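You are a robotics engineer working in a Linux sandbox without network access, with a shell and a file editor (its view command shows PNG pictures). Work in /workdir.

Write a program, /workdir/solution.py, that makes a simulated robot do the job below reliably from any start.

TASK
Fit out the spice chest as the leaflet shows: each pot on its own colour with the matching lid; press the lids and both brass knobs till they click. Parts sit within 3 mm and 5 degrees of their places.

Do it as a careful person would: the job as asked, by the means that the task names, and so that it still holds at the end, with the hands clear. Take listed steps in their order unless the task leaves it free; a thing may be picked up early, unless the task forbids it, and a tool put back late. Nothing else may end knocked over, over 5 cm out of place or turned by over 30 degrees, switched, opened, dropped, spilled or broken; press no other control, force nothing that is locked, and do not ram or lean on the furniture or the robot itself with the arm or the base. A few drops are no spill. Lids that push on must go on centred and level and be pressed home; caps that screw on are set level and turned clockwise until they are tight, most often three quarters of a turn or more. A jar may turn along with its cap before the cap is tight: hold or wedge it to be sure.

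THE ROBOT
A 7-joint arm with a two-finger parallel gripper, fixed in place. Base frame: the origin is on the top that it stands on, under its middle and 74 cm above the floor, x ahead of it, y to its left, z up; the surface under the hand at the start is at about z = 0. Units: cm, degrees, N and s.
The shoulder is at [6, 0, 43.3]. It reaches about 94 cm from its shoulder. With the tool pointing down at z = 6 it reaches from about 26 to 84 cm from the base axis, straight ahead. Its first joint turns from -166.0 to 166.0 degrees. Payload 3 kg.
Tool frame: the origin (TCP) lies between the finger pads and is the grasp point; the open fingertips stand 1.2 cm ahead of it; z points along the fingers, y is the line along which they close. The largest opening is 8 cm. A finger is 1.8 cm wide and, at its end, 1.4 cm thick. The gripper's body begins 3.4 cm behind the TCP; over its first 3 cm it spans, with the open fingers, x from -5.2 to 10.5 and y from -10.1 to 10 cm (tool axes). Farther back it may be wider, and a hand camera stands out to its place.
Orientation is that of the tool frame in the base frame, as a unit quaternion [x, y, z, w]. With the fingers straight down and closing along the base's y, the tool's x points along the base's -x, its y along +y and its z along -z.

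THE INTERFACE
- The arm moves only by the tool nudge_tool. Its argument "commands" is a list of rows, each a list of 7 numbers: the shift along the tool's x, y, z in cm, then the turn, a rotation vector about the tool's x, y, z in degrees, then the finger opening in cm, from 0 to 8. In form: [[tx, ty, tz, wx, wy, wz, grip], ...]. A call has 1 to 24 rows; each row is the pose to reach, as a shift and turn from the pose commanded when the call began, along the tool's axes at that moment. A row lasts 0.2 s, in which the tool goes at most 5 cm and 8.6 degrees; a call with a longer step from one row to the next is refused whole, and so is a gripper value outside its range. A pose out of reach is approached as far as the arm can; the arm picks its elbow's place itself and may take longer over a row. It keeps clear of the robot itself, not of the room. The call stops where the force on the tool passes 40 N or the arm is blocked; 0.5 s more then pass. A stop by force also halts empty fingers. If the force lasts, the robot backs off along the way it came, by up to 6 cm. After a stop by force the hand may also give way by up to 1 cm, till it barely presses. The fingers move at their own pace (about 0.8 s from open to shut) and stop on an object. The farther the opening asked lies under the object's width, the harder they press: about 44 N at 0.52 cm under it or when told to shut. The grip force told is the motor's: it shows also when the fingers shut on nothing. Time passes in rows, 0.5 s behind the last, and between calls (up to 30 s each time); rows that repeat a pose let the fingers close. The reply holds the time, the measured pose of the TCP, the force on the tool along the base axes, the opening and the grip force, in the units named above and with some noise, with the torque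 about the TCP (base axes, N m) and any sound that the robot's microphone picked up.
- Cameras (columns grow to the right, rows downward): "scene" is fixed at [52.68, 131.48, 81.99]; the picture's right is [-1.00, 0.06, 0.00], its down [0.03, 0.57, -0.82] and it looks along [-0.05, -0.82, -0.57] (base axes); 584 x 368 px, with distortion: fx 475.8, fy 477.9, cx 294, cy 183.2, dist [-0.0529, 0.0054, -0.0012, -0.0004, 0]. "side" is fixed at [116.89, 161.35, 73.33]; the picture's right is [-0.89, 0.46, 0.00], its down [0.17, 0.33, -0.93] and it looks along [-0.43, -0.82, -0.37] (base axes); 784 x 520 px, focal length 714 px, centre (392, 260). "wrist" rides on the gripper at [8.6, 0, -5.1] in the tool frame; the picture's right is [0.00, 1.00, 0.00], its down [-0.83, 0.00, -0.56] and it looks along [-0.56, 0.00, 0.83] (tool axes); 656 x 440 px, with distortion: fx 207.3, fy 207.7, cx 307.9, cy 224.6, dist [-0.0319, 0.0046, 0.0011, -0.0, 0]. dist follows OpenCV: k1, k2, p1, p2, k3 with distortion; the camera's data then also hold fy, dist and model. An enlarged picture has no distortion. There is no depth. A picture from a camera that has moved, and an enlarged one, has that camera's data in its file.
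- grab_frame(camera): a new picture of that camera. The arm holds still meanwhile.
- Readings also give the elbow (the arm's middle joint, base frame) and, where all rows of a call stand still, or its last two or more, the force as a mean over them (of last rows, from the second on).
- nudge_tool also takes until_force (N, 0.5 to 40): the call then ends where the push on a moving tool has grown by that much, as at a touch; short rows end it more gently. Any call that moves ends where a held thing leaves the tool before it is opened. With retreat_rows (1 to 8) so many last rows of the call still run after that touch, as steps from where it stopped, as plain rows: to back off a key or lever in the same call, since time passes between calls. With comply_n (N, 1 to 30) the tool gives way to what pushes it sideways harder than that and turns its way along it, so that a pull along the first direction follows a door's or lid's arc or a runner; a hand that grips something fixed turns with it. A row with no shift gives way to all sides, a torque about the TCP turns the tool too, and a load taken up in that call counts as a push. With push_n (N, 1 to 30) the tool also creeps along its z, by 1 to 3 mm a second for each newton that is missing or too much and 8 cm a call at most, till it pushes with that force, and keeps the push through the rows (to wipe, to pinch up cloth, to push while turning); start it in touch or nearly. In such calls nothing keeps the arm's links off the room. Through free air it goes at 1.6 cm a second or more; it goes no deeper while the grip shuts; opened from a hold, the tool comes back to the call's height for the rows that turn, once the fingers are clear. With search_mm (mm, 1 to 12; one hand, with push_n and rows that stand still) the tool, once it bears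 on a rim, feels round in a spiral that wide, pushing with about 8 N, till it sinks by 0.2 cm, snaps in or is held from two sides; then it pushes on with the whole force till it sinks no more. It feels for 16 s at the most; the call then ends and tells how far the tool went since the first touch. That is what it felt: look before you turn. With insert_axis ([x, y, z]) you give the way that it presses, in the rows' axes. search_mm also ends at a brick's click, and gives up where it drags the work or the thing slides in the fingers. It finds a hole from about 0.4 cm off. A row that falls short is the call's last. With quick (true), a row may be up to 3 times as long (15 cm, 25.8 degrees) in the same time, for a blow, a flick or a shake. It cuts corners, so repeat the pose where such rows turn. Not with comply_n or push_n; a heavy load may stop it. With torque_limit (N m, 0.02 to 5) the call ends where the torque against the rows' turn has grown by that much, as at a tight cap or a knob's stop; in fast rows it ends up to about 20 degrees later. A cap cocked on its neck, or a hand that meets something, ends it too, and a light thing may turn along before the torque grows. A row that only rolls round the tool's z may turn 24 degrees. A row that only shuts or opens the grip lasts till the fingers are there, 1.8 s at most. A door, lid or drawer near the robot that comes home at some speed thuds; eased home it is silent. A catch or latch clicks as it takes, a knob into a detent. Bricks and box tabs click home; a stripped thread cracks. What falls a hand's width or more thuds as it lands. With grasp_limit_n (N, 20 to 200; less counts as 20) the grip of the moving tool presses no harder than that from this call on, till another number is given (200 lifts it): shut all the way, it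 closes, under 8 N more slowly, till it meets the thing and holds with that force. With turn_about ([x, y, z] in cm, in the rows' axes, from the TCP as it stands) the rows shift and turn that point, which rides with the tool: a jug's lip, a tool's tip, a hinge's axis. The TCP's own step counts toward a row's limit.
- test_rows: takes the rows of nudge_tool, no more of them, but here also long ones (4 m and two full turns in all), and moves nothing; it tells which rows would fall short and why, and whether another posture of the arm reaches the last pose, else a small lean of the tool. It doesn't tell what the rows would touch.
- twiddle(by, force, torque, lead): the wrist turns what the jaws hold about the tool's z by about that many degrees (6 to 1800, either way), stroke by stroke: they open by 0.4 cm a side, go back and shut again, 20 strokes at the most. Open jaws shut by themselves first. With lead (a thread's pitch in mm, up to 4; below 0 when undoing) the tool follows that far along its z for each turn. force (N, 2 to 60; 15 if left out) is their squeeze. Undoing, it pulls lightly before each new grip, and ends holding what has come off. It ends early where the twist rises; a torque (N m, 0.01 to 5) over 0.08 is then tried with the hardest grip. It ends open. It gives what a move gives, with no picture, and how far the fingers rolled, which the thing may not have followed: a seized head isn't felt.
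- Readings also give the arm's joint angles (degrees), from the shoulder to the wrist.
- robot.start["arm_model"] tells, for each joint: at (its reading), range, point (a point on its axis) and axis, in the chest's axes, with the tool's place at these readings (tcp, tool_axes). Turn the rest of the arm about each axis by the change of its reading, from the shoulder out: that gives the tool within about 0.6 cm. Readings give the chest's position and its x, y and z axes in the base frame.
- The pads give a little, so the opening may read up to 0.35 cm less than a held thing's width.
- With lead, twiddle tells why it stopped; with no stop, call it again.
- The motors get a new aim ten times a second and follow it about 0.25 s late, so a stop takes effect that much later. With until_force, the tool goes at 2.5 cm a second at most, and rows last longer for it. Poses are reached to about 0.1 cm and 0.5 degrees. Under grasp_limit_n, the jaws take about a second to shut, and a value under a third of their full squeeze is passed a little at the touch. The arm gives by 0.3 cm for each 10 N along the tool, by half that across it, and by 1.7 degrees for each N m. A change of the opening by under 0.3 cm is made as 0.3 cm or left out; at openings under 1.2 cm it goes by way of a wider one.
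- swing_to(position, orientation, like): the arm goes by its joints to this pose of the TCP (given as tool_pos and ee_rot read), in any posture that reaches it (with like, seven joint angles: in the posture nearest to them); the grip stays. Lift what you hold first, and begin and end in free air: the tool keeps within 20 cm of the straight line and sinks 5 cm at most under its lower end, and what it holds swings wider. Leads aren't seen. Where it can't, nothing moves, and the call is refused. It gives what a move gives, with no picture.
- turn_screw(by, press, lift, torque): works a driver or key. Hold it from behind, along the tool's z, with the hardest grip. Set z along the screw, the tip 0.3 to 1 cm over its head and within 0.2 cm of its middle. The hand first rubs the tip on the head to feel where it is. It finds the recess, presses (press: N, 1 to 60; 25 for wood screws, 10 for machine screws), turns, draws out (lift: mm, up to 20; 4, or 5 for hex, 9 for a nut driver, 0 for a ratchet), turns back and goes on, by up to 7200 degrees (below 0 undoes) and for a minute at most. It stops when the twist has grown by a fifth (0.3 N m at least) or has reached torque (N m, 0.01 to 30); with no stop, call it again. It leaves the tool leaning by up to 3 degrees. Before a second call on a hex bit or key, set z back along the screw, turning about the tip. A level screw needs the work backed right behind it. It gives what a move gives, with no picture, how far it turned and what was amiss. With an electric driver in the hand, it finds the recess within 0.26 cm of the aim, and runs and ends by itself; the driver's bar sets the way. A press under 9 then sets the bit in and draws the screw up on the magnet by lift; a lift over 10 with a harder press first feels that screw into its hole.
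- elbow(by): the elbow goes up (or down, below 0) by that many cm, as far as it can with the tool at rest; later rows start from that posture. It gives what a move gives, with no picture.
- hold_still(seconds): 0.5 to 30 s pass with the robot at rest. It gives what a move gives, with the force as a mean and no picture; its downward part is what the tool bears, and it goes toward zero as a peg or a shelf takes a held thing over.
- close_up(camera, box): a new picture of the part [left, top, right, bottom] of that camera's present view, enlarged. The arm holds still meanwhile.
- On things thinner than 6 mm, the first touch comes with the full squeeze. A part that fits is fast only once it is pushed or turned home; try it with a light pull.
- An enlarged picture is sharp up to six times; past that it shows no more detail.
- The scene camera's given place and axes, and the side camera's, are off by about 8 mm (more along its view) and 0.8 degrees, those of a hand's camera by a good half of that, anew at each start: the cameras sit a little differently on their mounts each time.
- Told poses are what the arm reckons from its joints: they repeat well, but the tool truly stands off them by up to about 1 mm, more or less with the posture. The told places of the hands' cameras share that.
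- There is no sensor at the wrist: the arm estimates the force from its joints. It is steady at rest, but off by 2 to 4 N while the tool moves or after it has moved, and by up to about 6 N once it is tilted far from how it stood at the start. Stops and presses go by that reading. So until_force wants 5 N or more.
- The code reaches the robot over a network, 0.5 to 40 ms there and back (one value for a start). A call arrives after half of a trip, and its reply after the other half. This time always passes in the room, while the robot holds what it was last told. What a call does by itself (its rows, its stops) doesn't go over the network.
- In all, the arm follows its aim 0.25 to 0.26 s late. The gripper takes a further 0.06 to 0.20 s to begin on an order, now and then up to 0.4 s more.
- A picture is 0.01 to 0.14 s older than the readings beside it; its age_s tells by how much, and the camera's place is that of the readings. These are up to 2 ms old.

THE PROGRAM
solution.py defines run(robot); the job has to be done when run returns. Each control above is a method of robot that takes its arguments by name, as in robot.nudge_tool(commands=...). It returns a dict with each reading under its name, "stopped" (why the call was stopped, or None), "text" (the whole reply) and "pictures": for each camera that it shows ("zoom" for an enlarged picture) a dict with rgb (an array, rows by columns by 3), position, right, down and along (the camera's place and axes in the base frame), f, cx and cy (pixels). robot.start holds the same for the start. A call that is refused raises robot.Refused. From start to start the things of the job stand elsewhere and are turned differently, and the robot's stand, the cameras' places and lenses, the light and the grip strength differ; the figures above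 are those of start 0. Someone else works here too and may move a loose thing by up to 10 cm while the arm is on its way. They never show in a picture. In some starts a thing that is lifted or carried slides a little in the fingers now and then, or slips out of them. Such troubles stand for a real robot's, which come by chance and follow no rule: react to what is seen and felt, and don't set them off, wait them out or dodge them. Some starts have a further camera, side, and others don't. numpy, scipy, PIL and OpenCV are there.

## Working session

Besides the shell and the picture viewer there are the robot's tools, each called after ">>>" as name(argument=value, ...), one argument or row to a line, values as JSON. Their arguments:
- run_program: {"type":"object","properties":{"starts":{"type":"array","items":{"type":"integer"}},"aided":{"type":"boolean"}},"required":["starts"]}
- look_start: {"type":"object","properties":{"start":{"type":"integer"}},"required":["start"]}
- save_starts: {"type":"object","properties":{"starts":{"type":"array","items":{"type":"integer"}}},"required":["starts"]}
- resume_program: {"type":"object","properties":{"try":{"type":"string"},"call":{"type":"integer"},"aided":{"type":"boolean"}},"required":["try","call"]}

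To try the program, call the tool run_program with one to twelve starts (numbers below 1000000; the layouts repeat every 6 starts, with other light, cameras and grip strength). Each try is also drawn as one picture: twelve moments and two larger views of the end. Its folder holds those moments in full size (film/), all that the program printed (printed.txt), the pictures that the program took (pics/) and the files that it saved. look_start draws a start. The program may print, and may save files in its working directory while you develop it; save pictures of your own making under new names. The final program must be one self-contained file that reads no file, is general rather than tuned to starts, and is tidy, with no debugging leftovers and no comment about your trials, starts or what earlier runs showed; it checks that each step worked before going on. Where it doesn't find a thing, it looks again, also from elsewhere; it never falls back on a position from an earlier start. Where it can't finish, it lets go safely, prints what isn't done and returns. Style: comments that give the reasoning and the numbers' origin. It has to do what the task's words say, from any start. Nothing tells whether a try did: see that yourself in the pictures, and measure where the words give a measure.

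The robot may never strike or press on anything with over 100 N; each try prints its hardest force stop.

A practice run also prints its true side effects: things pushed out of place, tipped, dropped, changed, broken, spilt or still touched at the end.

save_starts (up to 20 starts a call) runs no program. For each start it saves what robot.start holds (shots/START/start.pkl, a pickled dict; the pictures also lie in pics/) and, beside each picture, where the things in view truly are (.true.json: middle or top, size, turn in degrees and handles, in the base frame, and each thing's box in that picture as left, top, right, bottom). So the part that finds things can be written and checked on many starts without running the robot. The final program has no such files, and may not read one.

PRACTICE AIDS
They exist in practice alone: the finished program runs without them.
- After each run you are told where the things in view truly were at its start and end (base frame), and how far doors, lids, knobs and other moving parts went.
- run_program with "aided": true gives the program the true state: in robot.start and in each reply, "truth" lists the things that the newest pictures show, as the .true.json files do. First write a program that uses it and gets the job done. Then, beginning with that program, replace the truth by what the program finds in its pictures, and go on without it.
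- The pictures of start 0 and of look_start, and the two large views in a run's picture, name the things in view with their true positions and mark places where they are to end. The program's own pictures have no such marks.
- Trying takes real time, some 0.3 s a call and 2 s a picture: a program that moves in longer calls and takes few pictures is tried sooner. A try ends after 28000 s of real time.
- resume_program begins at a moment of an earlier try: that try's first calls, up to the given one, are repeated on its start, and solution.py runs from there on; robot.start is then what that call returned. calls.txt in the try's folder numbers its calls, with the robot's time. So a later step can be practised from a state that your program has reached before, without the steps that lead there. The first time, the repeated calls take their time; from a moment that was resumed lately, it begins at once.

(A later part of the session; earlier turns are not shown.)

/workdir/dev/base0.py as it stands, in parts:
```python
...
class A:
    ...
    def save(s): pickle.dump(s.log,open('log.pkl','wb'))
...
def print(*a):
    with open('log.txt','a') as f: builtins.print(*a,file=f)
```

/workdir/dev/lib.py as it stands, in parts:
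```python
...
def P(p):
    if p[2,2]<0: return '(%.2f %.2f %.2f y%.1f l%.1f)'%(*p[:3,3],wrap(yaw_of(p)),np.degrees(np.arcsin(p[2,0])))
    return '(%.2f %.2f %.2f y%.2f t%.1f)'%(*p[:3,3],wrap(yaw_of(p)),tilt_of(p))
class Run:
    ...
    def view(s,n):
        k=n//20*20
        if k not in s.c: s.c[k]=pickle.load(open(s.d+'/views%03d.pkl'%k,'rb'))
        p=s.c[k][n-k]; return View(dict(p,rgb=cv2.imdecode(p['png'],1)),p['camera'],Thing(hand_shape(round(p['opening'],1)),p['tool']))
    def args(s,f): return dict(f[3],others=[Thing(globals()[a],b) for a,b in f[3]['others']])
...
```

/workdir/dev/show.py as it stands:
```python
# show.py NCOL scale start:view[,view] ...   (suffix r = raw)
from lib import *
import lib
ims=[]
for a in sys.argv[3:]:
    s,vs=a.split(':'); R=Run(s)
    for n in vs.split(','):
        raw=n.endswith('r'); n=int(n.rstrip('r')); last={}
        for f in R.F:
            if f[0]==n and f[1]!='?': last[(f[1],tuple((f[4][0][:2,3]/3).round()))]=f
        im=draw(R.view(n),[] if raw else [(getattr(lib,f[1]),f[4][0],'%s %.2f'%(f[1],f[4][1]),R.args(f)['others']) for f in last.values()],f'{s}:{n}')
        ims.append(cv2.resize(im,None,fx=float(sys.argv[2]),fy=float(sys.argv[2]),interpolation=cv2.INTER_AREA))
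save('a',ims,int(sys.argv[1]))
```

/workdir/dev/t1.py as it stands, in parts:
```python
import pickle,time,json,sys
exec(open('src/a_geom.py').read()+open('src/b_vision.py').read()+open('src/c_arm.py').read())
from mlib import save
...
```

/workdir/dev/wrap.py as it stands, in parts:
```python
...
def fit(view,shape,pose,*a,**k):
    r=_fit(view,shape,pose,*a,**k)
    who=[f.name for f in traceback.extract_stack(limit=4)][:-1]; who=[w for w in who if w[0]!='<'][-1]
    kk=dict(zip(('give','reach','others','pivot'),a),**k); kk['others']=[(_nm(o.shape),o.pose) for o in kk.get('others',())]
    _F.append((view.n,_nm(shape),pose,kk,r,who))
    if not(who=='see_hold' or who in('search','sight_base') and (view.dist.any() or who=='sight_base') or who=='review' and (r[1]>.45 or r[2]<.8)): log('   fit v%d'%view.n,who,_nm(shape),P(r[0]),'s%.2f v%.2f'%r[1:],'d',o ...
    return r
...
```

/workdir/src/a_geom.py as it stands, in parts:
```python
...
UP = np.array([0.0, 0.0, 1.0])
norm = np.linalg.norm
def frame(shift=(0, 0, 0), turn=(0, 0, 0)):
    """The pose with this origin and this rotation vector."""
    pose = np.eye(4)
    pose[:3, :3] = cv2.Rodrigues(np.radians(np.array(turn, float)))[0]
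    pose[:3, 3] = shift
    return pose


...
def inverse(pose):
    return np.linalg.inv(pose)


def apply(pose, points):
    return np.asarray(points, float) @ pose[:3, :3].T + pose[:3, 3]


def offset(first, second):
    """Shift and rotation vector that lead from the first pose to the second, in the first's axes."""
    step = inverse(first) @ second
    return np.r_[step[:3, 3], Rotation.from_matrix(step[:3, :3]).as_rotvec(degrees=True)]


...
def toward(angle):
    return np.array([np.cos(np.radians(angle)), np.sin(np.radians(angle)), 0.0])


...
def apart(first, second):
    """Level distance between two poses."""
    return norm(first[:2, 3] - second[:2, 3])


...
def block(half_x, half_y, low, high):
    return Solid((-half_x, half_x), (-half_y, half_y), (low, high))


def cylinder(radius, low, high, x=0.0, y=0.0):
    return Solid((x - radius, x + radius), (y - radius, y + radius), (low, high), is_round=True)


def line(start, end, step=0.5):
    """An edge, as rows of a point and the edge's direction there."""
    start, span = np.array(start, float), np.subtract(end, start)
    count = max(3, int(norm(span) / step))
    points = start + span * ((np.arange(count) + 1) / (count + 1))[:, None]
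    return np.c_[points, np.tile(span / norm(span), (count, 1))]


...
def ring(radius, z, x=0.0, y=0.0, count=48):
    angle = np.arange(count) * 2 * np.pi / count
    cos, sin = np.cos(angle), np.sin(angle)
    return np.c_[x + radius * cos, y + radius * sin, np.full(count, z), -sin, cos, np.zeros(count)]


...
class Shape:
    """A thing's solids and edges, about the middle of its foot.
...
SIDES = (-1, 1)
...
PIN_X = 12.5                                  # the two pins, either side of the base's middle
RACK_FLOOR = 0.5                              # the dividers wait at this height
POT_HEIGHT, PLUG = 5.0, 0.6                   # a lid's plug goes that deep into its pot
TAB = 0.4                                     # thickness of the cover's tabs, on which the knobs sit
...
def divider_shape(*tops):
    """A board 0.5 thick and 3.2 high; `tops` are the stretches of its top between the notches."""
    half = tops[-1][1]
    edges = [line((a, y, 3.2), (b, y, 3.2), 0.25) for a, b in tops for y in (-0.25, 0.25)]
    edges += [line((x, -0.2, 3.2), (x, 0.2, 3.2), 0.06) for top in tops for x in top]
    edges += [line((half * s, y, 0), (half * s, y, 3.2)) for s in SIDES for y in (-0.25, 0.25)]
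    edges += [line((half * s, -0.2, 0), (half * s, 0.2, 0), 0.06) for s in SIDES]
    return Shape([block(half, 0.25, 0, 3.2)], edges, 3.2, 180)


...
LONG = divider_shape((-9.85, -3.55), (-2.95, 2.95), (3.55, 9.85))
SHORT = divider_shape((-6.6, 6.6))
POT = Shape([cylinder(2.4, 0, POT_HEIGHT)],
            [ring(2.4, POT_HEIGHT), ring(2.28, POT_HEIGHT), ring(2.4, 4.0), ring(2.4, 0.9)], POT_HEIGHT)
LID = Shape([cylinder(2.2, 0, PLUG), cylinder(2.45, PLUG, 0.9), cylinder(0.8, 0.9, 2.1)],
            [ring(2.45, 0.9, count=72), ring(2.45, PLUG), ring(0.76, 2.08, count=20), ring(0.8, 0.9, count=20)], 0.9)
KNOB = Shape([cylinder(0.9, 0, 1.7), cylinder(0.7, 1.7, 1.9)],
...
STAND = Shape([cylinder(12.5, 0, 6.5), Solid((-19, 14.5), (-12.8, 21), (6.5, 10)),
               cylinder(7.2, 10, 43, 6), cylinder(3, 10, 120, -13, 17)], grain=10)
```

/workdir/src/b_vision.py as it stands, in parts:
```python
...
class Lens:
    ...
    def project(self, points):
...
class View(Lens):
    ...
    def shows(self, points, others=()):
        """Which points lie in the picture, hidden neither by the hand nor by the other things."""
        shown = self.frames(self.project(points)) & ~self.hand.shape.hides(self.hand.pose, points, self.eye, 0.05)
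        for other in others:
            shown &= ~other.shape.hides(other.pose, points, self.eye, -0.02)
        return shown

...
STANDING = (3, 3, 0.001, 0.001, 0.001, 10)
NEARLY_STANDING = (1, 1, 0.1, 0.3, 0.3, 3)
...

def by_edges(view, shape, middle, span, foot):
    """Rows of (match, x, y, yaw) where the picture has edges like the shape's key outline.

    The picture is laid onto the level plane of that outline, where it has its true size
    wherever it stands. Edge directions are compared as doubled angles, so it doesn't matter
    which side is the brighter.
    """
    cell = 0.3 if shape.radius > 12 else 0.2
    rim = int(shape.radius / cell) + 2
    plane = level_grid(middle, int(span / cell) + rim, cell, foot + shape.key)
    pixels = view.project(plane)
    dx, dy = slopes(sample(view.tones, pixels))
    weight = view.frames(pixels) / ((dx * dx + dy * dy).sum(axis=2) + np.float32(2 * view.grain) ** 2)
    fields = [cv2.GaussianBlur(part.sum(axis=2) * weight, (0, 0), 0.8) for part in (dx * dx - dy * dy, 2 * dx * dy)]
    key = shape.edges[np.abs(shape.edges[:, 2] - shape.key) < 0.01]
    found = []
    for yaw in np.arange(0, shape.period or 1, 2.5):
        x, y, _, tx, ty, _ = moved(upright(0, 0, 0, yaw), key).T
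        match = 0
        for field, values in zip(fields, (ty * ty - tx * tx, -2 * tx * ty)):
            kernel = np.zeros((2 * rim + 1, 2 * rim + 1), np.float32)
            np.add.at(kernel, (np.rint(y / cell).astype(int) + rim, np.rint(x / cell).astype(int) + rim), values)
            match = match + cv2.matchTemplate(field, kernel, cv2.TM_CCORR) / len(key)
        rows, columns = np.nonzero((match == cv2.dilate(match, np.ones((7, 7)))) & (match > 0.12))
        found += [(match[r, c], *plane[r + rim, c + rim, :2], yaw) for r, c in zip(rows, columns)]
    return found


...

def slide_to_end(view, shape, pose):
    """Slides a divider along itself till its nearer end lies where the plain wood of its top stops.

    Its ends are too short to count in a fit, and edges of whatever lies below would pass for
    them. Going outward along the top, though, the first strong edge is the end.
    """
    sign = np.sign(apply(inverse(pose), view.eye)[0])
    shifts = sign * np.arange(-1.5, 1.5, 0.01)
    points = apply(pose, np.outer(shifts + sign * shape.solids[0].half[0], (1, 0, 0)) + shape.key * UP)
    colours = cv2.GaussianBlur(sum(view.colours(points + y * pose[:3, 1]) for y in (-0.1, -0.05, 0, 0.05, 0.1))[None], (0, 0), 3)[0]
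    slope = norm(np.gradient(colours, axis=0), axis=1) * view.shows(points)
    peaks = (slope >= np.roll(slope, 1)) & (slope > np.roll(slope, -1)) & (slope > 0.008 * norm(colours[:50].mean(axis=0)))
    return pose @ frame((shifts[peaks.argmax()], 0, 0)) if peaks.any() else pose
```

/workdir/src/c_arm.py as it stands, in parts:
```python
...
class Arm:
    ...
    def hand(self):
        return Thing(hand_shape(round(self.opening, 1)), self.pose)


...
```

View /workdir/pics/a.png

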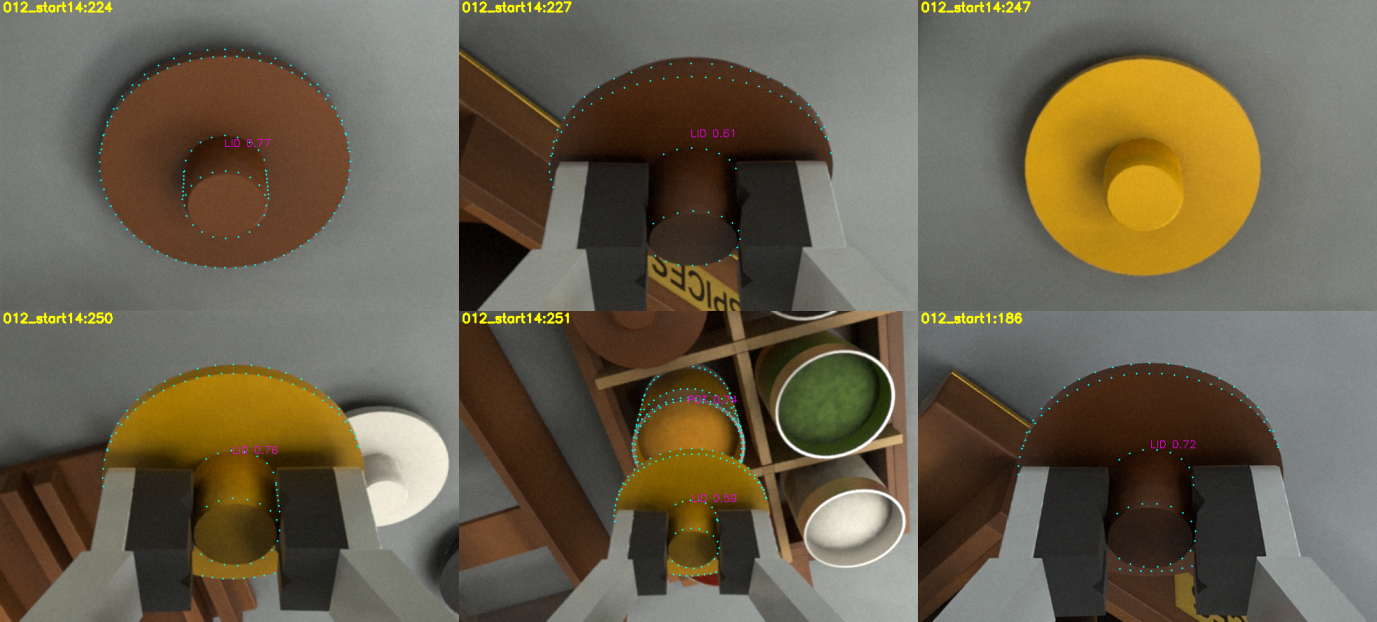

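```bash
cd /workdir && python3 - <<'E'
import re
p='src/a_geom.py'; s=open(p).read()
s=s.replace("""            [ring(2.4, POT_HEIGHT), ring(2.28, POT_HEIGHT), ring(2.4, 4.0), ring(2.4, 0.9)], POT_HEIGHT)""",
"""            [ring(2.29, POT_HEIGHT)] + [ring(2.4, z) for z in (0.25, 1.2, 4.0, POT_HEIGHT)], POT_HEIGHT)""")
s=s.replace("ring(0.76, 2.08, count=20)","ring(0.7, 2.1, count=28)")
s=s.replace("cylinder(7.2, 10, 43, 6)","cylinder(10, 10, 43, 6)")
open(p,'w').write(s)
E
grep -h -m2 "touch\|changed by" runs/012_start14/texts.txt | cut -c1-400; grep -h -A14 -m1 "out of reach" runs/012_start14/texts.txt | cut -c1-300 | head -3
cat > dev/e4.py <<'E'
from lib import *
import lib
FIX=(1e-4,)*6
def meas(v,sh,h):
    tool=v.hand.pose
    if sh in(LONG,SHORT):
        pose = fit(v, sh, tool@h, (0.01, 0.2, 0.5, 0.05, 5, 1), 0.4, pivot=tool)[0]
        pose = slide_to_end(v, sh, pose)
        pose, score, _ = fit(v, sh, pose, (0.1, 0.2, 0.5, 0.05, 5, 1), 0.05, pivot=tool)
    else: pose, score, _ = fit(v, sh, tool@h, (0.5, 0.1, 0.5, .3, 5, .3), 0.4, pivot=tool)
    return inverse(tool)@pose,score
for run in('012_start14','012_start1'):
    R=Run(run); seq=[]; last=None
    for f in R.F:
        if f[5]=='locate' and f[3].get('give')==NEARLY_STANDING: seq.append([])
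        if f[5]=='see_hold' and f[0]!=last: seq[-1].append(f); last=f[0]
    for q in seq:
        if not q: continue
        sh=getattr(lib,q[0][1]); v=R.view(q[0][0]); nom=inverse(v.hand.pose)@q[0][2]; ref=nom; f0=v.focal[0]
        for _ in range(3): ref,s=meas(v,sh,ref)
        out=[]
        for f in q[1:]:
            v=R.view(f[0])
            if abs(v.focal[0]/f0-1)>.25: continue
            h,s=meas(v,sh,ref); k=fit(v,sh,v.hand.pose@ref,FIX,0)[1]
            out.append('%.0f/%.0f'%(100*norm(apply(h,sh.skin)-apply(ref,sh.skin),axis=1).max(),100*(s-k)))
        print(q[0][1],'f%d'%f0,offset(nom,ref),' '.join(out))
E
cd dev; python3 e4.py
```

```text
stopped in row 15: the force on the tool changed by as much as was asked; the commanded pose now lies on the row's line, as far along as the tool got
stopped in row 3: the force on the tool changed by as much as was asked; the commanded pose now lies on the row's line, as far along as the tool got
out of reach, approached as far as the arm can: row 11 (row 11: the arm would meet the robot's body; short by 0.6 cm and 0.0 degrees)
joints allow a turn about the tool's z of: [0.0, -70.0]
chest position: [-0.0, -0.0, 43.31]
LONG f207 [-0.   -0.08 -0.02 -0.   -0.14 -0.22] 2/6 5/5 4/11 3/1 4/3 3/6 9/28
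SHORT f207 [-0.06 -0.07  0.13  0.    1.41 -0.33] 21/7 26/33 13/31 13/14 14/46 14/26 14/18 12/18 14/29 15/33 19/23
SHORT f207 [-0.04 -0.09  0.12 -0.    1.34 -0.25] 26/12 26/36 16/64 15/54 16/61 16/61 16/60 14/68 24/57
POT f573 [ 0.13 -0.01 -0.   -0.15  0.05 -0.  ] 3/17 17/47 17/46
POT f519 [ 0.08 -0.   -0.04  0.19  0.16  0.  ] 2/4 7/35 9/41 7/33 7/35 6/33 6/28
POT f519 [ 0.03 -0.02 -0.01  0.41  0.02  0.  ] 6/33 6/22 4/5 6/23 6/25 5/13 4/11
POT f519 [ 0.05 -0.01 -0.07  0.15  0.25  0.  ] 7/35 5/12 6/7 7/9 4/10 5/24 7/10
POT f519 [ 0.08 -0.08 -0.03  0.28  0.14  0.  ] 4/11 5/23 6/31 4/16 5/26 5/26 3/3
POT f519 [ 0.09  0.02 -0.09  0.25  0.29  0.  ] 6/29 5/27 2/5 5/35 6/30
LID f908 [ 0.06 -0.05 -0.02  0.04  0.15 -0.  ] 5/11 16/47 17/51 16/17
LID f872 [ 0.06 -0.06 -0.04 -0.04  0.2   0.  ] 5/10 2/11 5/3 15/36
LONG f207 [-0.03 -0.05 -0.07 -0.    0.37 -0.09] 4/13 14/51 15/42 16/43 16/44 16/45 15/44 14/45 14/61
SHORT f207 [-0.06 -0.02 -0.01 -0.    0.42  0.03] 15/3 24/56 11/64 12/64 12/69 12/69 13/69 11/65 14/66 13/67 14/64 13/63 12/66 11/67 9/63 10/63 11/67 12/67 10/63 11/62
SHORT f207 [ 0.13 -0.07  0.26  0.   -1.97  0.09] 21/22 18/58 23/61 30/61 14/62 22/60 46/52 32/64 29/62 19/53 26/63 18/58 23/56 27/63 57/70 28/60 19/63 28/63 25/56 24/63 30/64 23/60 22/61 40/52 21/66 21/66 16/61 31/50 19/54
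POT f469 [-0.    0.01 -0.12  0.14  0.21 -0.  ] 6/23 9/28 8/35 12/35
POT f458 [-0.   -0.01 -0.06 -0.09 -0.25 -0.  ] 3/9 4/17 11/31
POT f458 [ 0.   -0.04  0.    0.13  0.1  -0.  ] 4/17 3/5 9/3
POT f458 [-0.01  0.   -0.04  0.21  0.04  0.  ] 4/31 10/24 12/32 8/24
POT f458 [-0.05  0.   -0.03  0.16 -0.01  0.  ] 2/11 3/19 6/17
POT f458 [-0.   -0.04 -0.02 -0.07 -0.07 -0.  ] 5/38 5/23 8/21
LID f783 [-0.03 -0.05 -0.04  0.04  0.03  0.  ] 3/18
```

```bash
cd /workdir && awk '/PLAN first short/,/PLAN brown pot/' runs/012_start1/log.txt | grep -E "HOLD|LEDGE|until|SEATED" | sed -e 's/ op .*t [0-9.]* / /' -e "s/{'until_force'//" | tr -s ' ' | cut -c1-130 | head -64
```

```text
 #88 nudge 15 : 12} (23.45 -37.20 3.52 y2.5 l0.0) F [1.4, 1.5, 0.4] M [-0.22, 0.25, -0.07] 
HOLD [-0.06 -0.02 -0. -0. 0.49 0.03] s0.91 (20.80 -37.34 0.51 y2.55 t0.5) v55
HOLD [ 0.02 -0.01 -0.07 -0. -0.81 0.06] s0.83 (20.77 -37.29 7.83 y2.61 t0.2) v56
HOLD [ 0.11 0.11 0.07 -0. -0.63 -0.01] s0.76 (37.05 -20.45 8.71 y91.05 t0.6) v57
HOLD [ 0.04 -0.01 0.12 -0. -1.18 0.01] s0.79 (37.14 -20.54 5.61 y91.23 t1.2) v58
HOLD [ 0.06 -0.01 0.09 -0. -1.43 0.01] s0.73 (37.13 -20.52 5.60 y91.24 t1.5) v59
HOLD [ 0.08 0.01 0.14 0.01 -1.71 0.16] s0.63 (37.16 -20.49 5.63 y91.24 t1.9) v60
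HOLD [ 0.1 0.02 0.16 -0.01 -2.26 0.05] s0.58 (37.14 -20.49 5.66 y91.36 t2.4) v61
HOLD [-0.07 0. -0.11 0. 1.1 -0.03] s0.57 (37.13 -20.65 5.36 y91.27 t1.0) v62
 #111 nudge 6 : 9} (37.19 -17.99 7.03 y91.1 l7.4) F [1.3, 1.2, 2.6] M [-0.48, 0.22, 0.0] 
HOLD [-0.1 -0.03 -0.15 0. 2.2 -0.09] s0.65 (37.18 -20.74 4.62 y91.26 t3.2) v63
LEDGE 3.2 -0.16
HOLD [ 0.07 0.04 0.16 -0.01 -2.19 -0. ] s0.60 (37.10 -20.53 5.58 y91.25 t2.2) v64
HOLD [ 0.02 -0.02 -0.01 -0.01 -0.24 -0.06] s0.56 (37.13 -20.58 5.43 y91.27 t0.2) v65
 #119 nudge 6 : 9} (37.19 -17.96 7.02 y91.1 l6.5) F [-1.7, 0.5, 2.3] M [-0.3, -0.25, 0.33] 
HOLD [-0.15 0.01 -0.2 0.01 3.05 -0.01] s0.65 (37.15 -20.72 4.52 y91.26 t2.9) v66
LEDGE 3.2 -0.30
 #121 nudge 7 : 9} (37.20 -17.95 6.35 y91.1 l6.5) F [0.2, 0.5, 3.4] M [-0.24, 0.14, 0.1] row 7: touch as was asked; the commanded 
HOLD [ 0.04 -0. 0.04 0. 0.14 0.03] s0.69 (37.16 -20.67 3.89 y91.29 t3.0) v67
LEDGE 2.2 0.08
HOLD [-0.09 -0.03 -0.15 0.01 1.71 0.08] s0.75 (37.11 -20.75 4.27 y91.22 t1.9) v68
HOLD [-0.13 0. -0.09 0.01 2.19 -0.12] s0.86 (37.15 -20.77 4.27 y91.09 t2.2) v69
HOLD [-0.01 -0.02 0. 0. 0.01 0.01] s0.86 (37.10 -20.60 4.36 y91.10 t0.2) v70
HOLD [ 0.01 0. -0. -0. -0.11 0.01] s0.87 (37.10 -20.60 4.37 y91.11 t0.2) v71
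HOLD [ 0.01 0.01 -0. 0. 0.03 -0.03] s0.85 (37.10 -20.62 4.35 y91.09 t0.2) v72
 #138 nudge 6 : 9} (37.14 -18.04 6.80 y91.0 l-0.4) F [1.1, -0.3, 3.4] M [-0.33, 0.16, 0.01] 
HOLD [-0.01 0.01 0.02 0. 0.07 0.04] s0.85 (37.12 -20.65 3.79 y91.12 t0.2) v73
LEDGE 2.2 -0.35
 #140 nudge 6 : 9} (37.12 -18.05 6.14 y91.0 l-0.4) F [0.2, 1.9, 3.9] M [-0.27, -0.06, 0.03] 
HOLD [-0. -0.02 -0.02 0. 0.08 0.03] s0.87 (37.12 -20.66 3.11 y91.15 t0.3) v74
LEDGE 1.6 -0.42
 #142 nudge 7 : 10} (37.11 -18.02 5.00 y91.0 l-0.2) F [-0.9, 1.7, 8.4] M [-0.53, 0.05, 0.21] 
HOLD [-0. -0. 0.02 0. 0.25 0.05] s0.86 (37.12 -20.64 2.00 y91.20 t0.6) v75
SEATED first short divider [-0.07 0.07 0.15 0.72 1.41 -0.25]
 #151 nudge 16 : 12} (23.22 -33.18 3.51 y2.5 l-0.2) F [1.4, 0.7, 2.4] M [-0.35, 0.15, 0.06] 
HOLD [ 0.06 -0.07 0.16 0. -0.67 0.06] s0.83 (20.70 -33.38 0.65 y2.58 t0.9) v80
HOLD [-0.07 0.03 -0.19 0. 0.99 0.01] s0.88 (20.59 -33.32 7.86 y2.59 t0.2) v81
HOLD [ 0.03 0.11 0.02 -0. -0.12 -0.05] s0.82 (43.50 -20.40 8.63 y91.16 t0.3) v82
HOLD [-0.02 -0. 0.07 -0. -0.54 0.11] s0.82 (43.64 -20.44 5.61 y91.43 t0.5) v83
HOLD [ 0.07 0. 0.03 -0. -0.8 0.04] s0.81 (43.65 -20.39 5.51 y91.47 t1.0) v84
HOLD [ 0.05 -0.03 0.08 -0. -0.79 -0.05] s0.81 (43.67 -20.36 5.55 y91.41 t1.0) v85
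HOLD [ 0.06 0.02 0.06 0. -1.35 0.1 ] s0.74 (43.64 -20.38 5.61 y91.51 t1.3) v86
HOLD [ 0.07 0.02 0.11 -0.01 -1.55 -0. ] s0.66 (43.68 -20.41 5.60 y91.50 t1.7) v87
 #174 nudge 8 : 9} (43.70 -17.90 7.25 y91.3 l3.2) F [-0.2, 0.2, 2.2] M [-0.21, 0.14, 0.15] 
HOLD [ 0.07 -0.01 0.12 -0. -1.51 0. ] s0.61 (43.69 -20.33 4.85 y91.51 t3.2) v88
LEDGE 3.2 0.07
HOLD [ 0.09 0.02 0.15 -0.01 -2.42 -0.04] s0.55 (43.64 -20.35 5.58 y91.48 t2.4) v89
HOLD [-0. -0.03 -0. 0.01 0.15 0.07] s0.50 (43.58 -20.45 5.42 y91.54 t0.1) v90
HOLD [-0.06 0. -0.16 -0. 1.61 -0.07] s0.57 (43.62 -20.52 5.28 y91.47 t1.5) v91
HOLD [-0.06 0.01 -0.08 0.01 1.59 0.01] s0.60 (43.63 -20.53 5.32 y91.49 t1.6) v92
HOLD [ 0.08 0.03 0.19 -0. -2.24 0.07] s0.58 (43.59 -20.37 5.59 y91.54 t2.2) v93
 #191 nudge 8 : 9} (43.67 -17.91 6.94 y91.3 l5.4) F [0.6, 0.4, 2.6] M [-0.12, 0.0, -0.01] 
HOLD [ 0.08 -0.04 0.11 -0.02 -1.66 -0.07] s0.53 (43.67 -20.31 4.85 y91.47 t3.9) v94
LEDGE 3.2 0.15
HOLD [-0.15 -0.01 -0.24 0.02 2.92 0.06] s0.55 (43.67 -20.63 5.14 y91.54 t2.7) v95
HOLD [-0.08 0.03 -0.1 -0.01 1.72 -0.12] s0.59 (43.66 -20.53 5.34 y91.42 t2.0) v96
HOLD [ 0.08 -0.03 0.21 0. -2.1 0.11] s0.60 (43.65 -20.36 5.65 y91.53 t1.9) v97
HOLD [-0.01 0.02 -0.13 0.01 1. 0.03] s0.58 (43.65 -20.48 5.28 y91.55 t0.8) v98
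HOLD [ 0.03 0.02 0.07 -0.01 -0.67 -0.03] s0.57 (43.62 -20.41 5.47 y91.52 t0.5) v99
 #208 nudge 7 : 9} (43.69 -17.89 7.04 y91.3 l6.0) F [0.5, -0.1, 0.9] M [-0.16, -0.07, 0.04] 
HOLD [-0.02 -0. -0.03 -0. 0.28 -0.03] s0.57 (43.66 -20.44 4.74 y91.49 t0.2) v100
LEDGE 3.2 -0.38
 #210 nudge 9 : 9} (43.64 -17.88 6.34 y91.3 l6.0) F [1.6, 1.3, 3.5] M [-0.42, 0.2, 0.14] row 8: touch as was asked; the commanded 
HOLD [-0. -0.03 0. -0. 0.41 -0.02] s0.59 (43.64 -20.43 4.04 y91.46 t0.3) v101
```

```bash
cd /workdir/dev; python3 show.py 2 1.2 012_start1:56,62,81,90
```

```text
(no output)
```

View /workdir/pics/a.png

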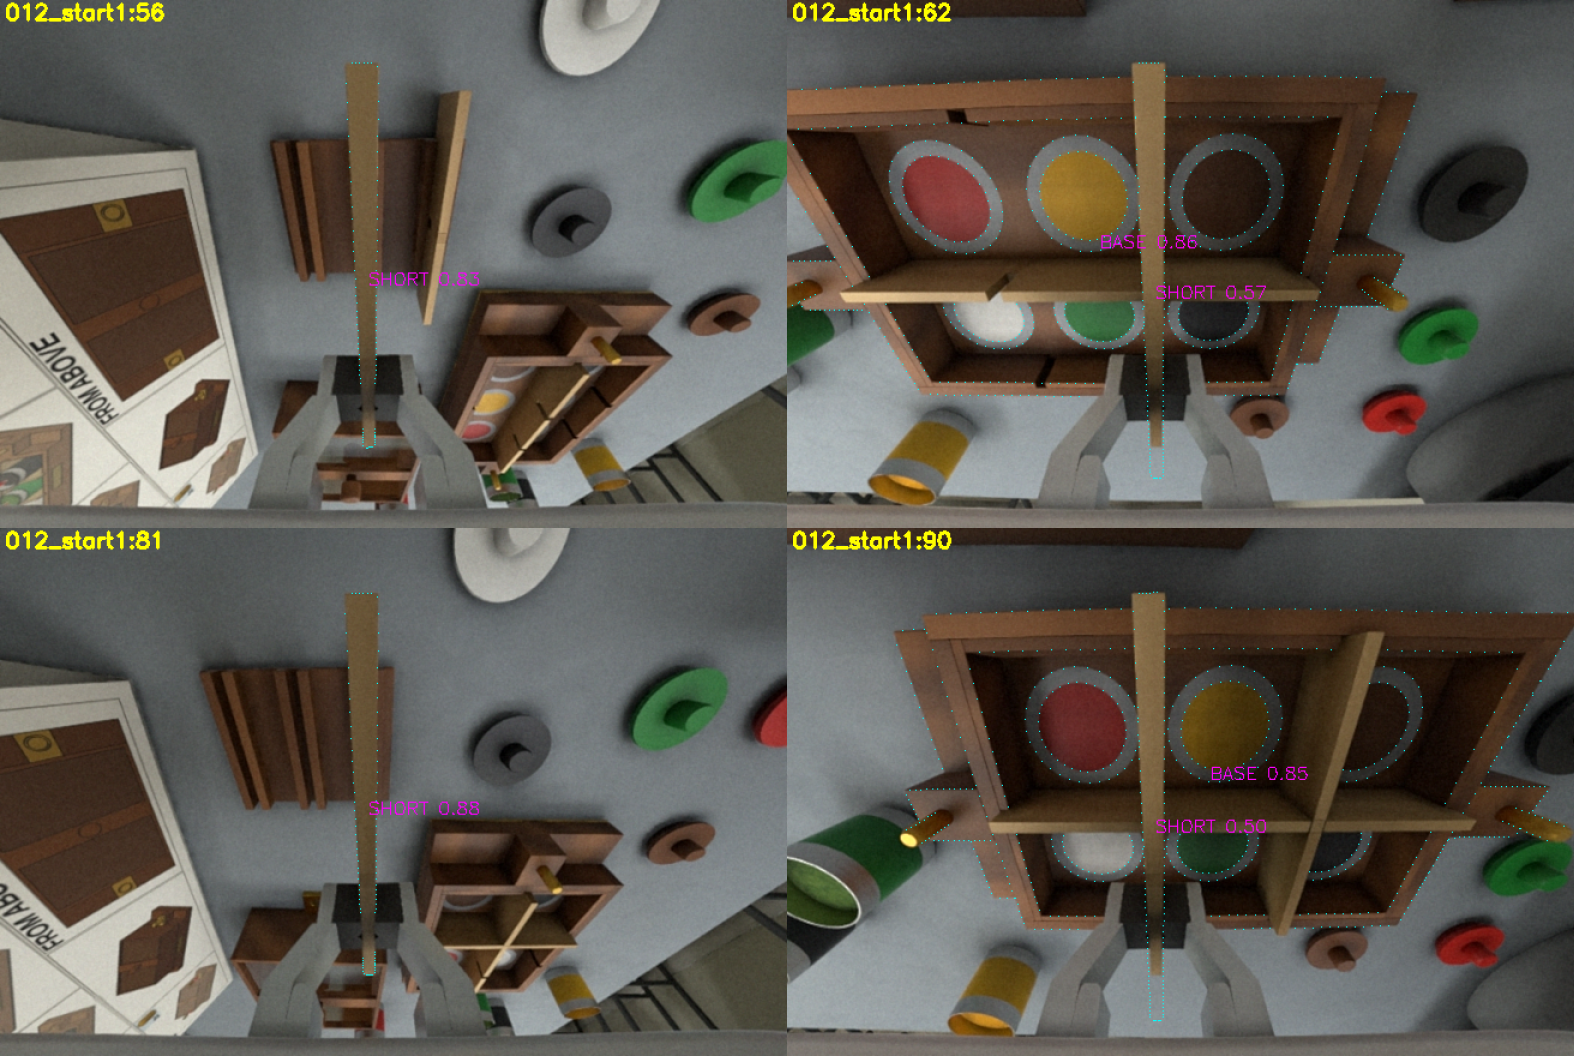

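```bash
cd /workdir && cat > dev/e5.py <<'E'
from lib import *
import lib
rows=[]
for run in('012_start14','012_start1'):
    R=Run(run); seq=[]; last=None
    for f in R.F:
        if f[5]=='locate' and f[3].get('give')==NEARLY_STANDING: seq.append([])
        if f[5]=='see_hold' and f[0]!=last: seq[-1].append(f); last=f[0]
    for q in seq[:2]:
        sh=getattr(lib,q[0][1]); v=R.view(q[0][0]); nom=inverse(v.hand.pose)@q[0][2]
        for f in q[:8]:
            v=R.view(f[0]); p=v.hand.pose@nom; c=v.project(apply(v.hand.pose,[0,0,0]))
            im=v.rgb[300:440,int(c[0])-22:int(c[0])+22]
            rows.append(cv2.resize(np.clip(im*1.6,0,255).astype(np.uint8),None,fx=2.2,fy=2.2,interpolation=cv2.INTER_CUBIC))
save('a',rows,16)
E
cd dev; python3 e5.py
```

```text
(no output)
```

View /workdir/pics/a.png

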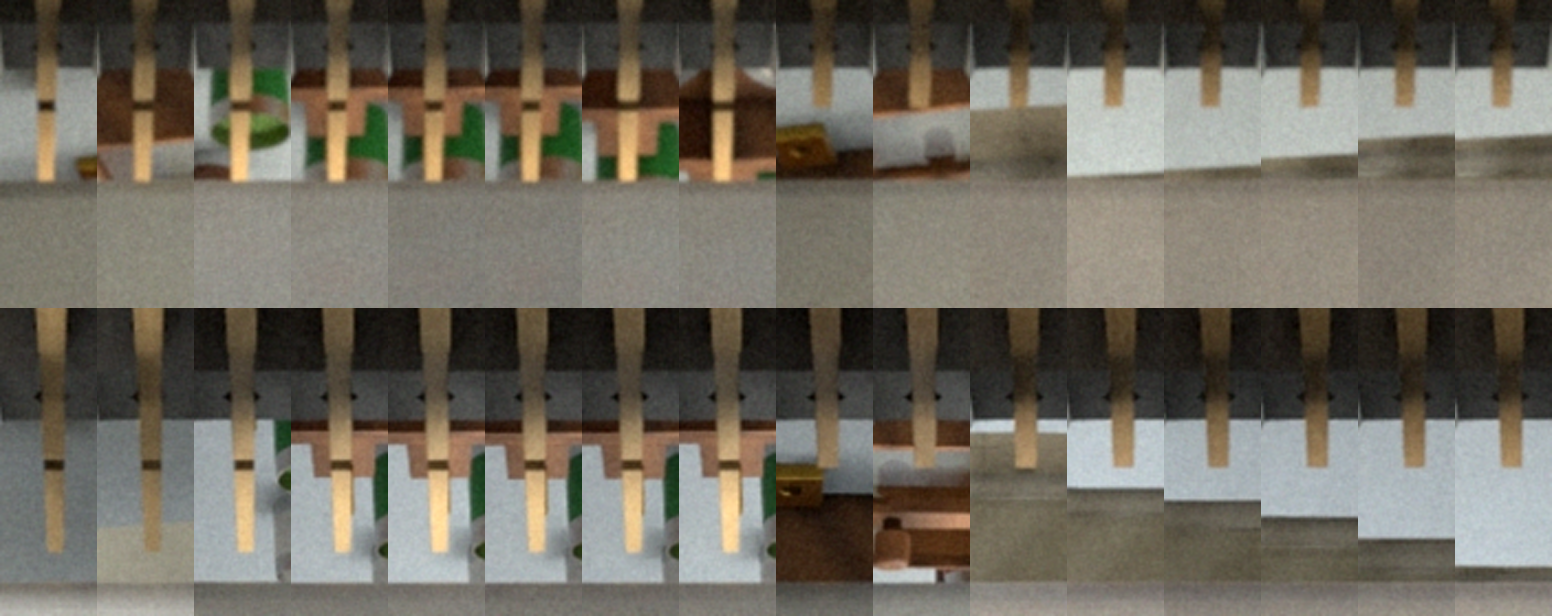

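```bash
cd /workdir && python3 - <<'E'
p='src/b_vision.py'; s=open(p).read()
s=s[:s.index('def slide_to_end')]+'''def wood_end(view, pose, x):
    """How far along a divider from `x` the plain wood of its top stops: at the first strong edge, going outward."""
    shifts = np.sign(x) * np.arange(-1.5, 2.5, 0.01)
    points = apply(pose, np.outer(x + shifts, (1, 0, 0)) + DIVIDER_HEIGHT * UP)
    colours = sum(view.colours(points + y * pose[:3, 1]) for y in (-0.1, -0.05, 0, 0.05, 0.1))
    pixels = norm(np.gradient(view.project(points), axis=0), axis=1)
    colours = cv2.GaussianBlur(colours[None], (0, 0), 1 / pixels[150])[0]
    slope = norm(np.gradient(colours, axis=0), axis=1) / pixels / (norm(colours, axis=1) + 200) * view.shows(points)
    peaks = (slope >= np.roll(slope, 1)) & (slope > np.roll(slope, -1)) & (slope > 0.04)
    return shifts[peaks.argmax()] if peaks.any() else 0.0


def fit_held_divider(view, shape, pose):
    """Like fit, for a divider that the camera sees from just over one of its ends.

    The ends are too short to count in a fit, so they are sought apart. The top's width gives the
    near end's height. The sight line to the far end (or notch) is flat: if that seems farther
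    off than it can be, it stands higher.
    """
    eye = apply(inverse(pose), view.eye)
    near, far = np.sign(eye[0]) * np.array([shape.solids[0].half[0], -2.95 if shape is LONG else -6.6])
    end = frame((near, 0, DIVIDER_HEIGHT))
    give = (0.001, 0.2, 0.5, 0.001, 0.001, 1)
    pose = fit(view, shape, pose, give, 0.3)[0]
    pose = pose @ frame((wood_end(view, pose, near), 0, 0))
    beyond = wood_end(view, pose, far)
    rise = beyond * (eye[2] - DIVIDER_HEIGHT) / (far + beyond - eye[0])
    tipped = pose @ end @ frame(turn=(0, np.degrees(rise / (near - far)), 0)) @ inverse(end)
    level, tipped = (fit(view, shape, start, give, 0.05) for start in (pose, tipped))
    # An edge of something below may have passed for the far end; then the sides don't bear it out.
    return level if level[1] > tipped[1] + 0.02 else tipped
'''
s=s.replace('''def by_edges(''','''def best_fit(view, shape, pose, give=STANDING, reach=0.5, others=(), pivot=None):
    """The best of several fits, since a shadow or a rim's second edge can trap a single one."""
    fits = [fit(view, shape, pose, give, reach, others, pivot)]
    shift = (fits[0][0] - pose)[:3, 3] * (1, 1, 0)
    fits += [fit(view, shape, frame(shift + reach / 3 * toward(angle)) @ pose, give, reach / 3, others, pivot)
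             for angle in range(0, 360, 60)]
    return max(fits, key=lambda result: result[1])


def by_edges(''')
open(p,'w').write(s)
p='src/a_geom.py'; s=open(p).read()
s=s.replace('''RACK_FLOOR = 0.5                              # the dividers wait at this height
''','''DIVIDER_HEIGHT, RACK_FLOOR = 3.2, 0.5         # the dividers wait upright in a rack
''')
s=s.replace('''    """A board 0.5 thick and 3.2 high; `tops` are the stretches of its top between the notches."""
    half = tops[-1][1]
    edges = [line((a, y, 3.2), (b, y, 3.2), 0.25) for a, b in tops for y in (-0.25, 0.25)]
    edges += [line((x, -0.2, 3.2), (x, 0.2, 3.2), 0.06) for top in tops for x in top]
    edges += [line((half * s, y, 0), (half * s, y, 3.2)) for s in SIDES for y in (-0.25, 0.25)]
    edges += [line((half * s, -0.2, 0), (half * s, 0.2, 0), 0.06) for s in SIDES]
    return Shape([block(half, 0.25, 0, 3.2)], edges, 3.2, 180)
''','''    """A board 0.5 thick; `tops` are the stretches of its top between the notches."""
    half, z = tops[-1][1], DIVIDER_HEIGHT
    edges = [line((a, y, z), (b, y, z), 0.25) for a, b in tops for y in (-0.25, 0.25)]
    edges += [line((x, -0.2, z), (x, 0.2, z), 0.06) for top in tops for x in top]
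    edges += [line((half * s, y, 0), (half * s, y, z)) for s in SIDES for y in (-0.25, 0.25)]
    edges += [line((half * s, -0.2, 0), (half * s, 0.2, 0), 0.06) for s in SIDES]
    return Shape([block(half, 0.25, 0, z)], edges, z, 180)
''')
s=s.replace('''POT = Shape(''','''RACK = Shape([block(3.6, 2.0, 0, 1.8)])       # the part of it that holds one divider
POT = Shape(''')
open(p,'w').write(s)
E
cat > dev/e4.py <<'E'
from lib import *
import lib
for run in('012_start14','012_start1'):
    R=Run(run); seq=[]; last=None
    for f in R.F:
        if f[5]=='locate' and f[3].get('give')==NEARLY_STANDING: seq.append([])
        if f[5]=='see_hold' and f[0]!=last: seq[-1].append(f); last=f[0]
    for q in seq[:3]:
        sh=getattr(lib,q[0][1]); v=R.view(q[0][0]); nom=inverse(v.hand.pose)@q[0][2]
        for pert in (np.eye(4),frame((0,0,.5)),frame((.3,0,-.3),(0,4,0)),frame((-.3,0,0),(0,-4,0))):
            o=[]
            for f in q[:22]:
                v=R.view(f[0]); p=v.hand.pose@pert@nom
                for _ in range(2): p,s,_=fit_held_divider(v,sh,p)
                o.append(np.r_[offset(nom,inverse(v.hand.pose)@p)[[0,2,4]],s])
            o=np.array(o); print(q[0][1],np.median(o,0),o.min(0),o.max(0))
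R=Run('012_start14')
for f in R.F:
    if f[5]=='locate' and f[1]=='LID' and f[0]>230:
        r=best_fit(R.view(f[0]),LID,f[2],**R.args(f)); print(f[0],P(f[4][0]),'%.2f'%f[4][1],P(r[0]),'%.2f'%r[1])
E
cd dev; python3 e4.py
```

```text
LONG [ 0.   -0.02 -0.44  0.81] [-0.01 -0.03 -0.47  0.73] [ 0.01  0.   -0.39  0.83]
LONG [ 0.02 -0.01 -1.01  0.74] [-0.08 -0.58 -1.39  0.52] [0.04 0.02 0.   0.82]
LONG [-0.2   0.2   4.25  0.64] [-0.22  0.17  3.85  0.61] [-0.18  0.23  4.34  0.69]
LONG [ 0.13 -0.19 -4.2   0.61] [ 0.11 -0.2  -4.29  0.58] [ 0.14 -0.15 -4.1   0.64]
SHORT [-0.11 -0.02 -0.03  0.83] [-0.16 -0.04 -0.06  0.76] [0.   0.14 0.18 0.88]
SHORT [-0.11 -0.03 -0.07  0.83] [-0.14 -0.16 -1.71  0.73] [0.01 0.14 0.18 0.88]
SHORT [-0.27  0.38  3.9   0.73] [-0.32  0.34  2.05  0.62] [-0.08  0.42  4.23  0.77]
SHORT [-0.04 -0.15 -1.76  0.74] [-0.11 -0.37 -4.72  0.59] [ 0.16  0.32 -0.63  0.8 ]
SHORT [-0.12 -0.02 -0.07  0.84] [-0.14 -0.04 -0.36  0.77] [ 0.01 -0.    0.1   0.84]
SHORT [-0.12 -0.02 -0.1   0.84] [-0.14 -0.04 -0.41  0.78] [ 0.01 -0.    0.06  0.84]
SHORT [-0.28  0.38  3.95  0.7 ] [-0.32  0.34  3.85  0.62] [-0.16  0.4   4.07  0.76]
SHORT [-0.07 -0.1  -1.5   0.76] [-0.11 -0.35 -4.71  0.61] [ 0.24  0.44 -0.7   0.81]
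LONG [ 0.05 -0.07  0.43  0.8 ] [-0.04 -0.08  0.22  0.78] [ 0.07 -0.06  0.51  0.9 ]
LONG [ 0.03 -0.1   1.24  0.7 ] [-0.06 -0.14  0.53  0.68] [ 0.07 -0.04  1.6   0.83]
LONG [ 0.22  0.18 -4.45  0.6 ] [ 0.11  0.14 -4.51  0.58] [ 0.24  0.2  -3.82  0.66]
LONG [-0.04 -0.23  4.35  0.61] [-0.13 -0.25  3.93  0.6 ] [-0.01 -0.21  4.49  0.68]
SHORT [-0.02 -0.05  0.05  0.85] [-0.05 -0.08 -0.14  0.79] [ 0.03 -0.02  0.14  0.9 ]
SHORT [-0.01 -0.06  0.04  0.85] [-0.05 -0.15 -1.26  0.79] [ 0.02 -0.02  0.14  0.9 ]
SHORT [-0.16  0.4   4.28  0.66] [-0.19  0.16  2.1   0.58] [-0.09  0.43  4.35  0.75]
SHORT [ 0.04 -0.23 -1.86  0.77] [-0.   -0.32 -4.    0.65] [ 0.17  0.18 -1.16  0.81]
SHORT [ 0.02 -0.05  0.02  0.85] [-0.04 -0.08 -0.14  0.82] [0.04 0.02 0.72 0.89]
SHORT [ 0.02 -0.07 -0.04  0.85] [-0.03 -0.19 -1.29  0.76] [ 0.07 -0.02  0.23  0.89]
SHORT [-0.12  0.38  4.09  0.67] [-0.17  0.14  2.33  0.59] [-0.06  0.43  4.51  0.79]
SHORT [ 0.07 -0.2  -1.68  0.75] [ 0.04 -0.52 -4.7   0.65] [ 0.22  0.2  -1.2   0.83]
233 (46.88 13.91 6.37 y38.80 t0.5) 0.78 (46.88 13.90 6.39 y38.80 t0.4) 0.84
235 (27.61 -6.83 -0.00 y-0.00 t0.0) 0.40 (27.75 -6.90 -0.00 y0.01 t0.0) 0.87
239 (27.61 -6.81 -0.00 y-0.00 t0.0) 0.39 (27.75 -6.92 -0.00 y0.01 t0.0) 0.85
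243 (27.64 -6.81 -0.00 y0.00 t0.0) 0.39 (27.76 -6.88 -0.00 y0.01 t0.0) 0.85
247 (27.63 -6.83 -0.00 y-0.00 t0.0) 0.40 (27.75 -6.90 -0.00 y0.00 t0.0) 0.88
248 (27.63 -6.96 -0.03 y0.00 t0.1) 0.49 (27.78 -6.92 -0.01 y-0.00 t0.0) 0.87
258 (51.87 18.05 6.40 y38.82 t0.6) 0.81 (51.86 18.04 6.41 y38.82 t0.1) 0.83
260 (19.36 0.26 -0.00 y-0.00 t0.0) 0.87 (19.36 0.26 -0.00 y-0.00 t0.0) 0.97
261 (19.34 0.23 0.02 y-0.00 t0.0) 0.88 (19.34 0.23 0.02 y-0.00 t0.0) 0.95
```

```bash
cd /workdir && python3 - <<'E'
p='src/b_vision.py'; s=open(p).read()
s=s[:s.index('    pose = fit(view, shape, pose, give, 0.3)[0]')]+'''    first = result = fit(view, shape, pose, give, 0.3)
    for _ in range(4):
        pose = result[0] @ frame((wood_end(view, result[0], near), 0, 0))
        beyond = wood_end(view, pose, far)
        rise = beyond * (eye[2] - DIVIDER_HEIGHT) / (far + beyond - eye[0])
        pitch = frame(turn=(0, np.degrees(rise / (near - far)), 0))
        result = fit(view, shape, pose @ end @ pitch @ inverse(end), give, 0.15)
    # An edge of something below may have passed for an end; then the sides don't bear it out.
    return first if first[1] > result[1] + 0.02 else result
'''
open(p,'w').write(s)
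E
cd dev; sed -i 's/for _ in range(2): p,s,_=/p,s,_=/' e4.py; python3 e4.py | head -24
```

```text
LONG [ 0.01 -0.01 -0.65  0.8 ] [-0.   -0.03 -0.68  0.72] [ 0.03  0.01 -0.6   0.82]
LONG [ 0.02 -0.01 -0.93  0.76] [-0.   -0.63 -1.18  0.48] [0.04 0.02 0.   0.81]
LONG [-0.19  0.2   3.97  0.65] [-0.21  0.18  3.82  0.61] [-0.18  0.23  4.12  0.7 ]
LONG [ 0.14 -0.22 -4.83  0.63] [ 0.13 -0.23 -4.88  0.58] [ 0.16 -0.2  -4.56  0.66]
SHORT [-0.11 -0.    0.1   0.84] [-0.16 -0.02 -0.1   0.78] [0.01 0.14 0.37 0.88]
SHORT [-0.11 -0.01  0.09  0.84] [-0.14 -0.16 -1.71  0.73] [0.01 0.13 0.38 0.88]
SHORT [-0.27  0.38  3.98  0.71] [-0.32  0.32  1.82  0.62] [-0.06  0.42  4.13  0.78]
SHORT [-0.04 -0.12 -1.59  0.74] [-0.13 -0.63 -4.55  0.55] [ 0.55  0.32 -0.36  0.82]
SHORT [-0.13 -0.01  0.03  0.84] [-0.14 -0.04 -0.44  0.78] [0.   0.01 0.33 0.85]
SHORT [-0.13 -0.01  0.02  0.84] [-0.14 -0.05 -0.5   0.77] [0.   0.01 0.34 0.85]
SHORT [-0.28  0.37  3.8   0.72] [-0.5   0.35  3.46  0.62] [-0.18  0.54  4.    0.76]
SHORT [-0.08 -0.07 -1.28  0.77] [-0.12 -0.35 -4.75  0.63] [ 0.49  0.47 -0.5   0.83]
LONG [ 0.05 -0.07  0.61  0.78] [-0.05 -0.09  0.51  0.75] [ 0.07 -0.06  0.7   0.87]
LONG [ 0.03 -0.1   1.34  0.7 ] [-0.06 -0.15  0.72  0.67] [ 0.07 -0.05  1.89  0.81]
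LONG [ 0.22  0.19 -4.52  0.6 ] [ 0.13  0.15 -4.66  0.58] [ 0.51  0.25 -4.    0.66]
LONG [-0.04 -0.23  4.7   0.61] [-0.13 -0.25  4.27  0.59] [-0.02 -0.22  4.86  0.68]
SHORT [-0.02 -0.05  0.06  0.85] [-0.05 -0.08 -0.28  0.79] [ 0.03 -0.02  0.21  0.9 ]
SHORT [-0.02 -0.05  0.05  0.85] [-0.05 -0.15 -1.2   0.79] [ 0.03 -0.02  0.21  0.9 ]
SHORT [-0.16  0.38  4.1   0.66] [-0.2   0.14  1.89  0.57] [-0.08  0.42  4.26  0.77]
SHORT [ 0.03 -0.21 -1.7   0.77] [-0.01 -0.38 -4.    0.61] [ 0.49  0.18 -0.99  0.81]
SHORT [ 0.02 -0.05  0.02  0.85] [-0.04 -0.08 -0.24  0.81] [0.04 0.02 0.75 0.89]
SHORT [ 0.02 -0.07 -0.04  0.85] [-0.02 -0.18 -1.17  0.77] [ 0.07 -0.02  0.27  0.89]
SHORT [-0.12  0.37  4.02  0.67] [-0.17  0.12  2.07  0.59] [-0.05  0.42  4.39  0.81]
SHORT [ 0.06 -0.19 -1.45  0.76] [-0.   -0.52 -4.7   0.65] [ 0.49  0.23 -0.64  0.84]
```

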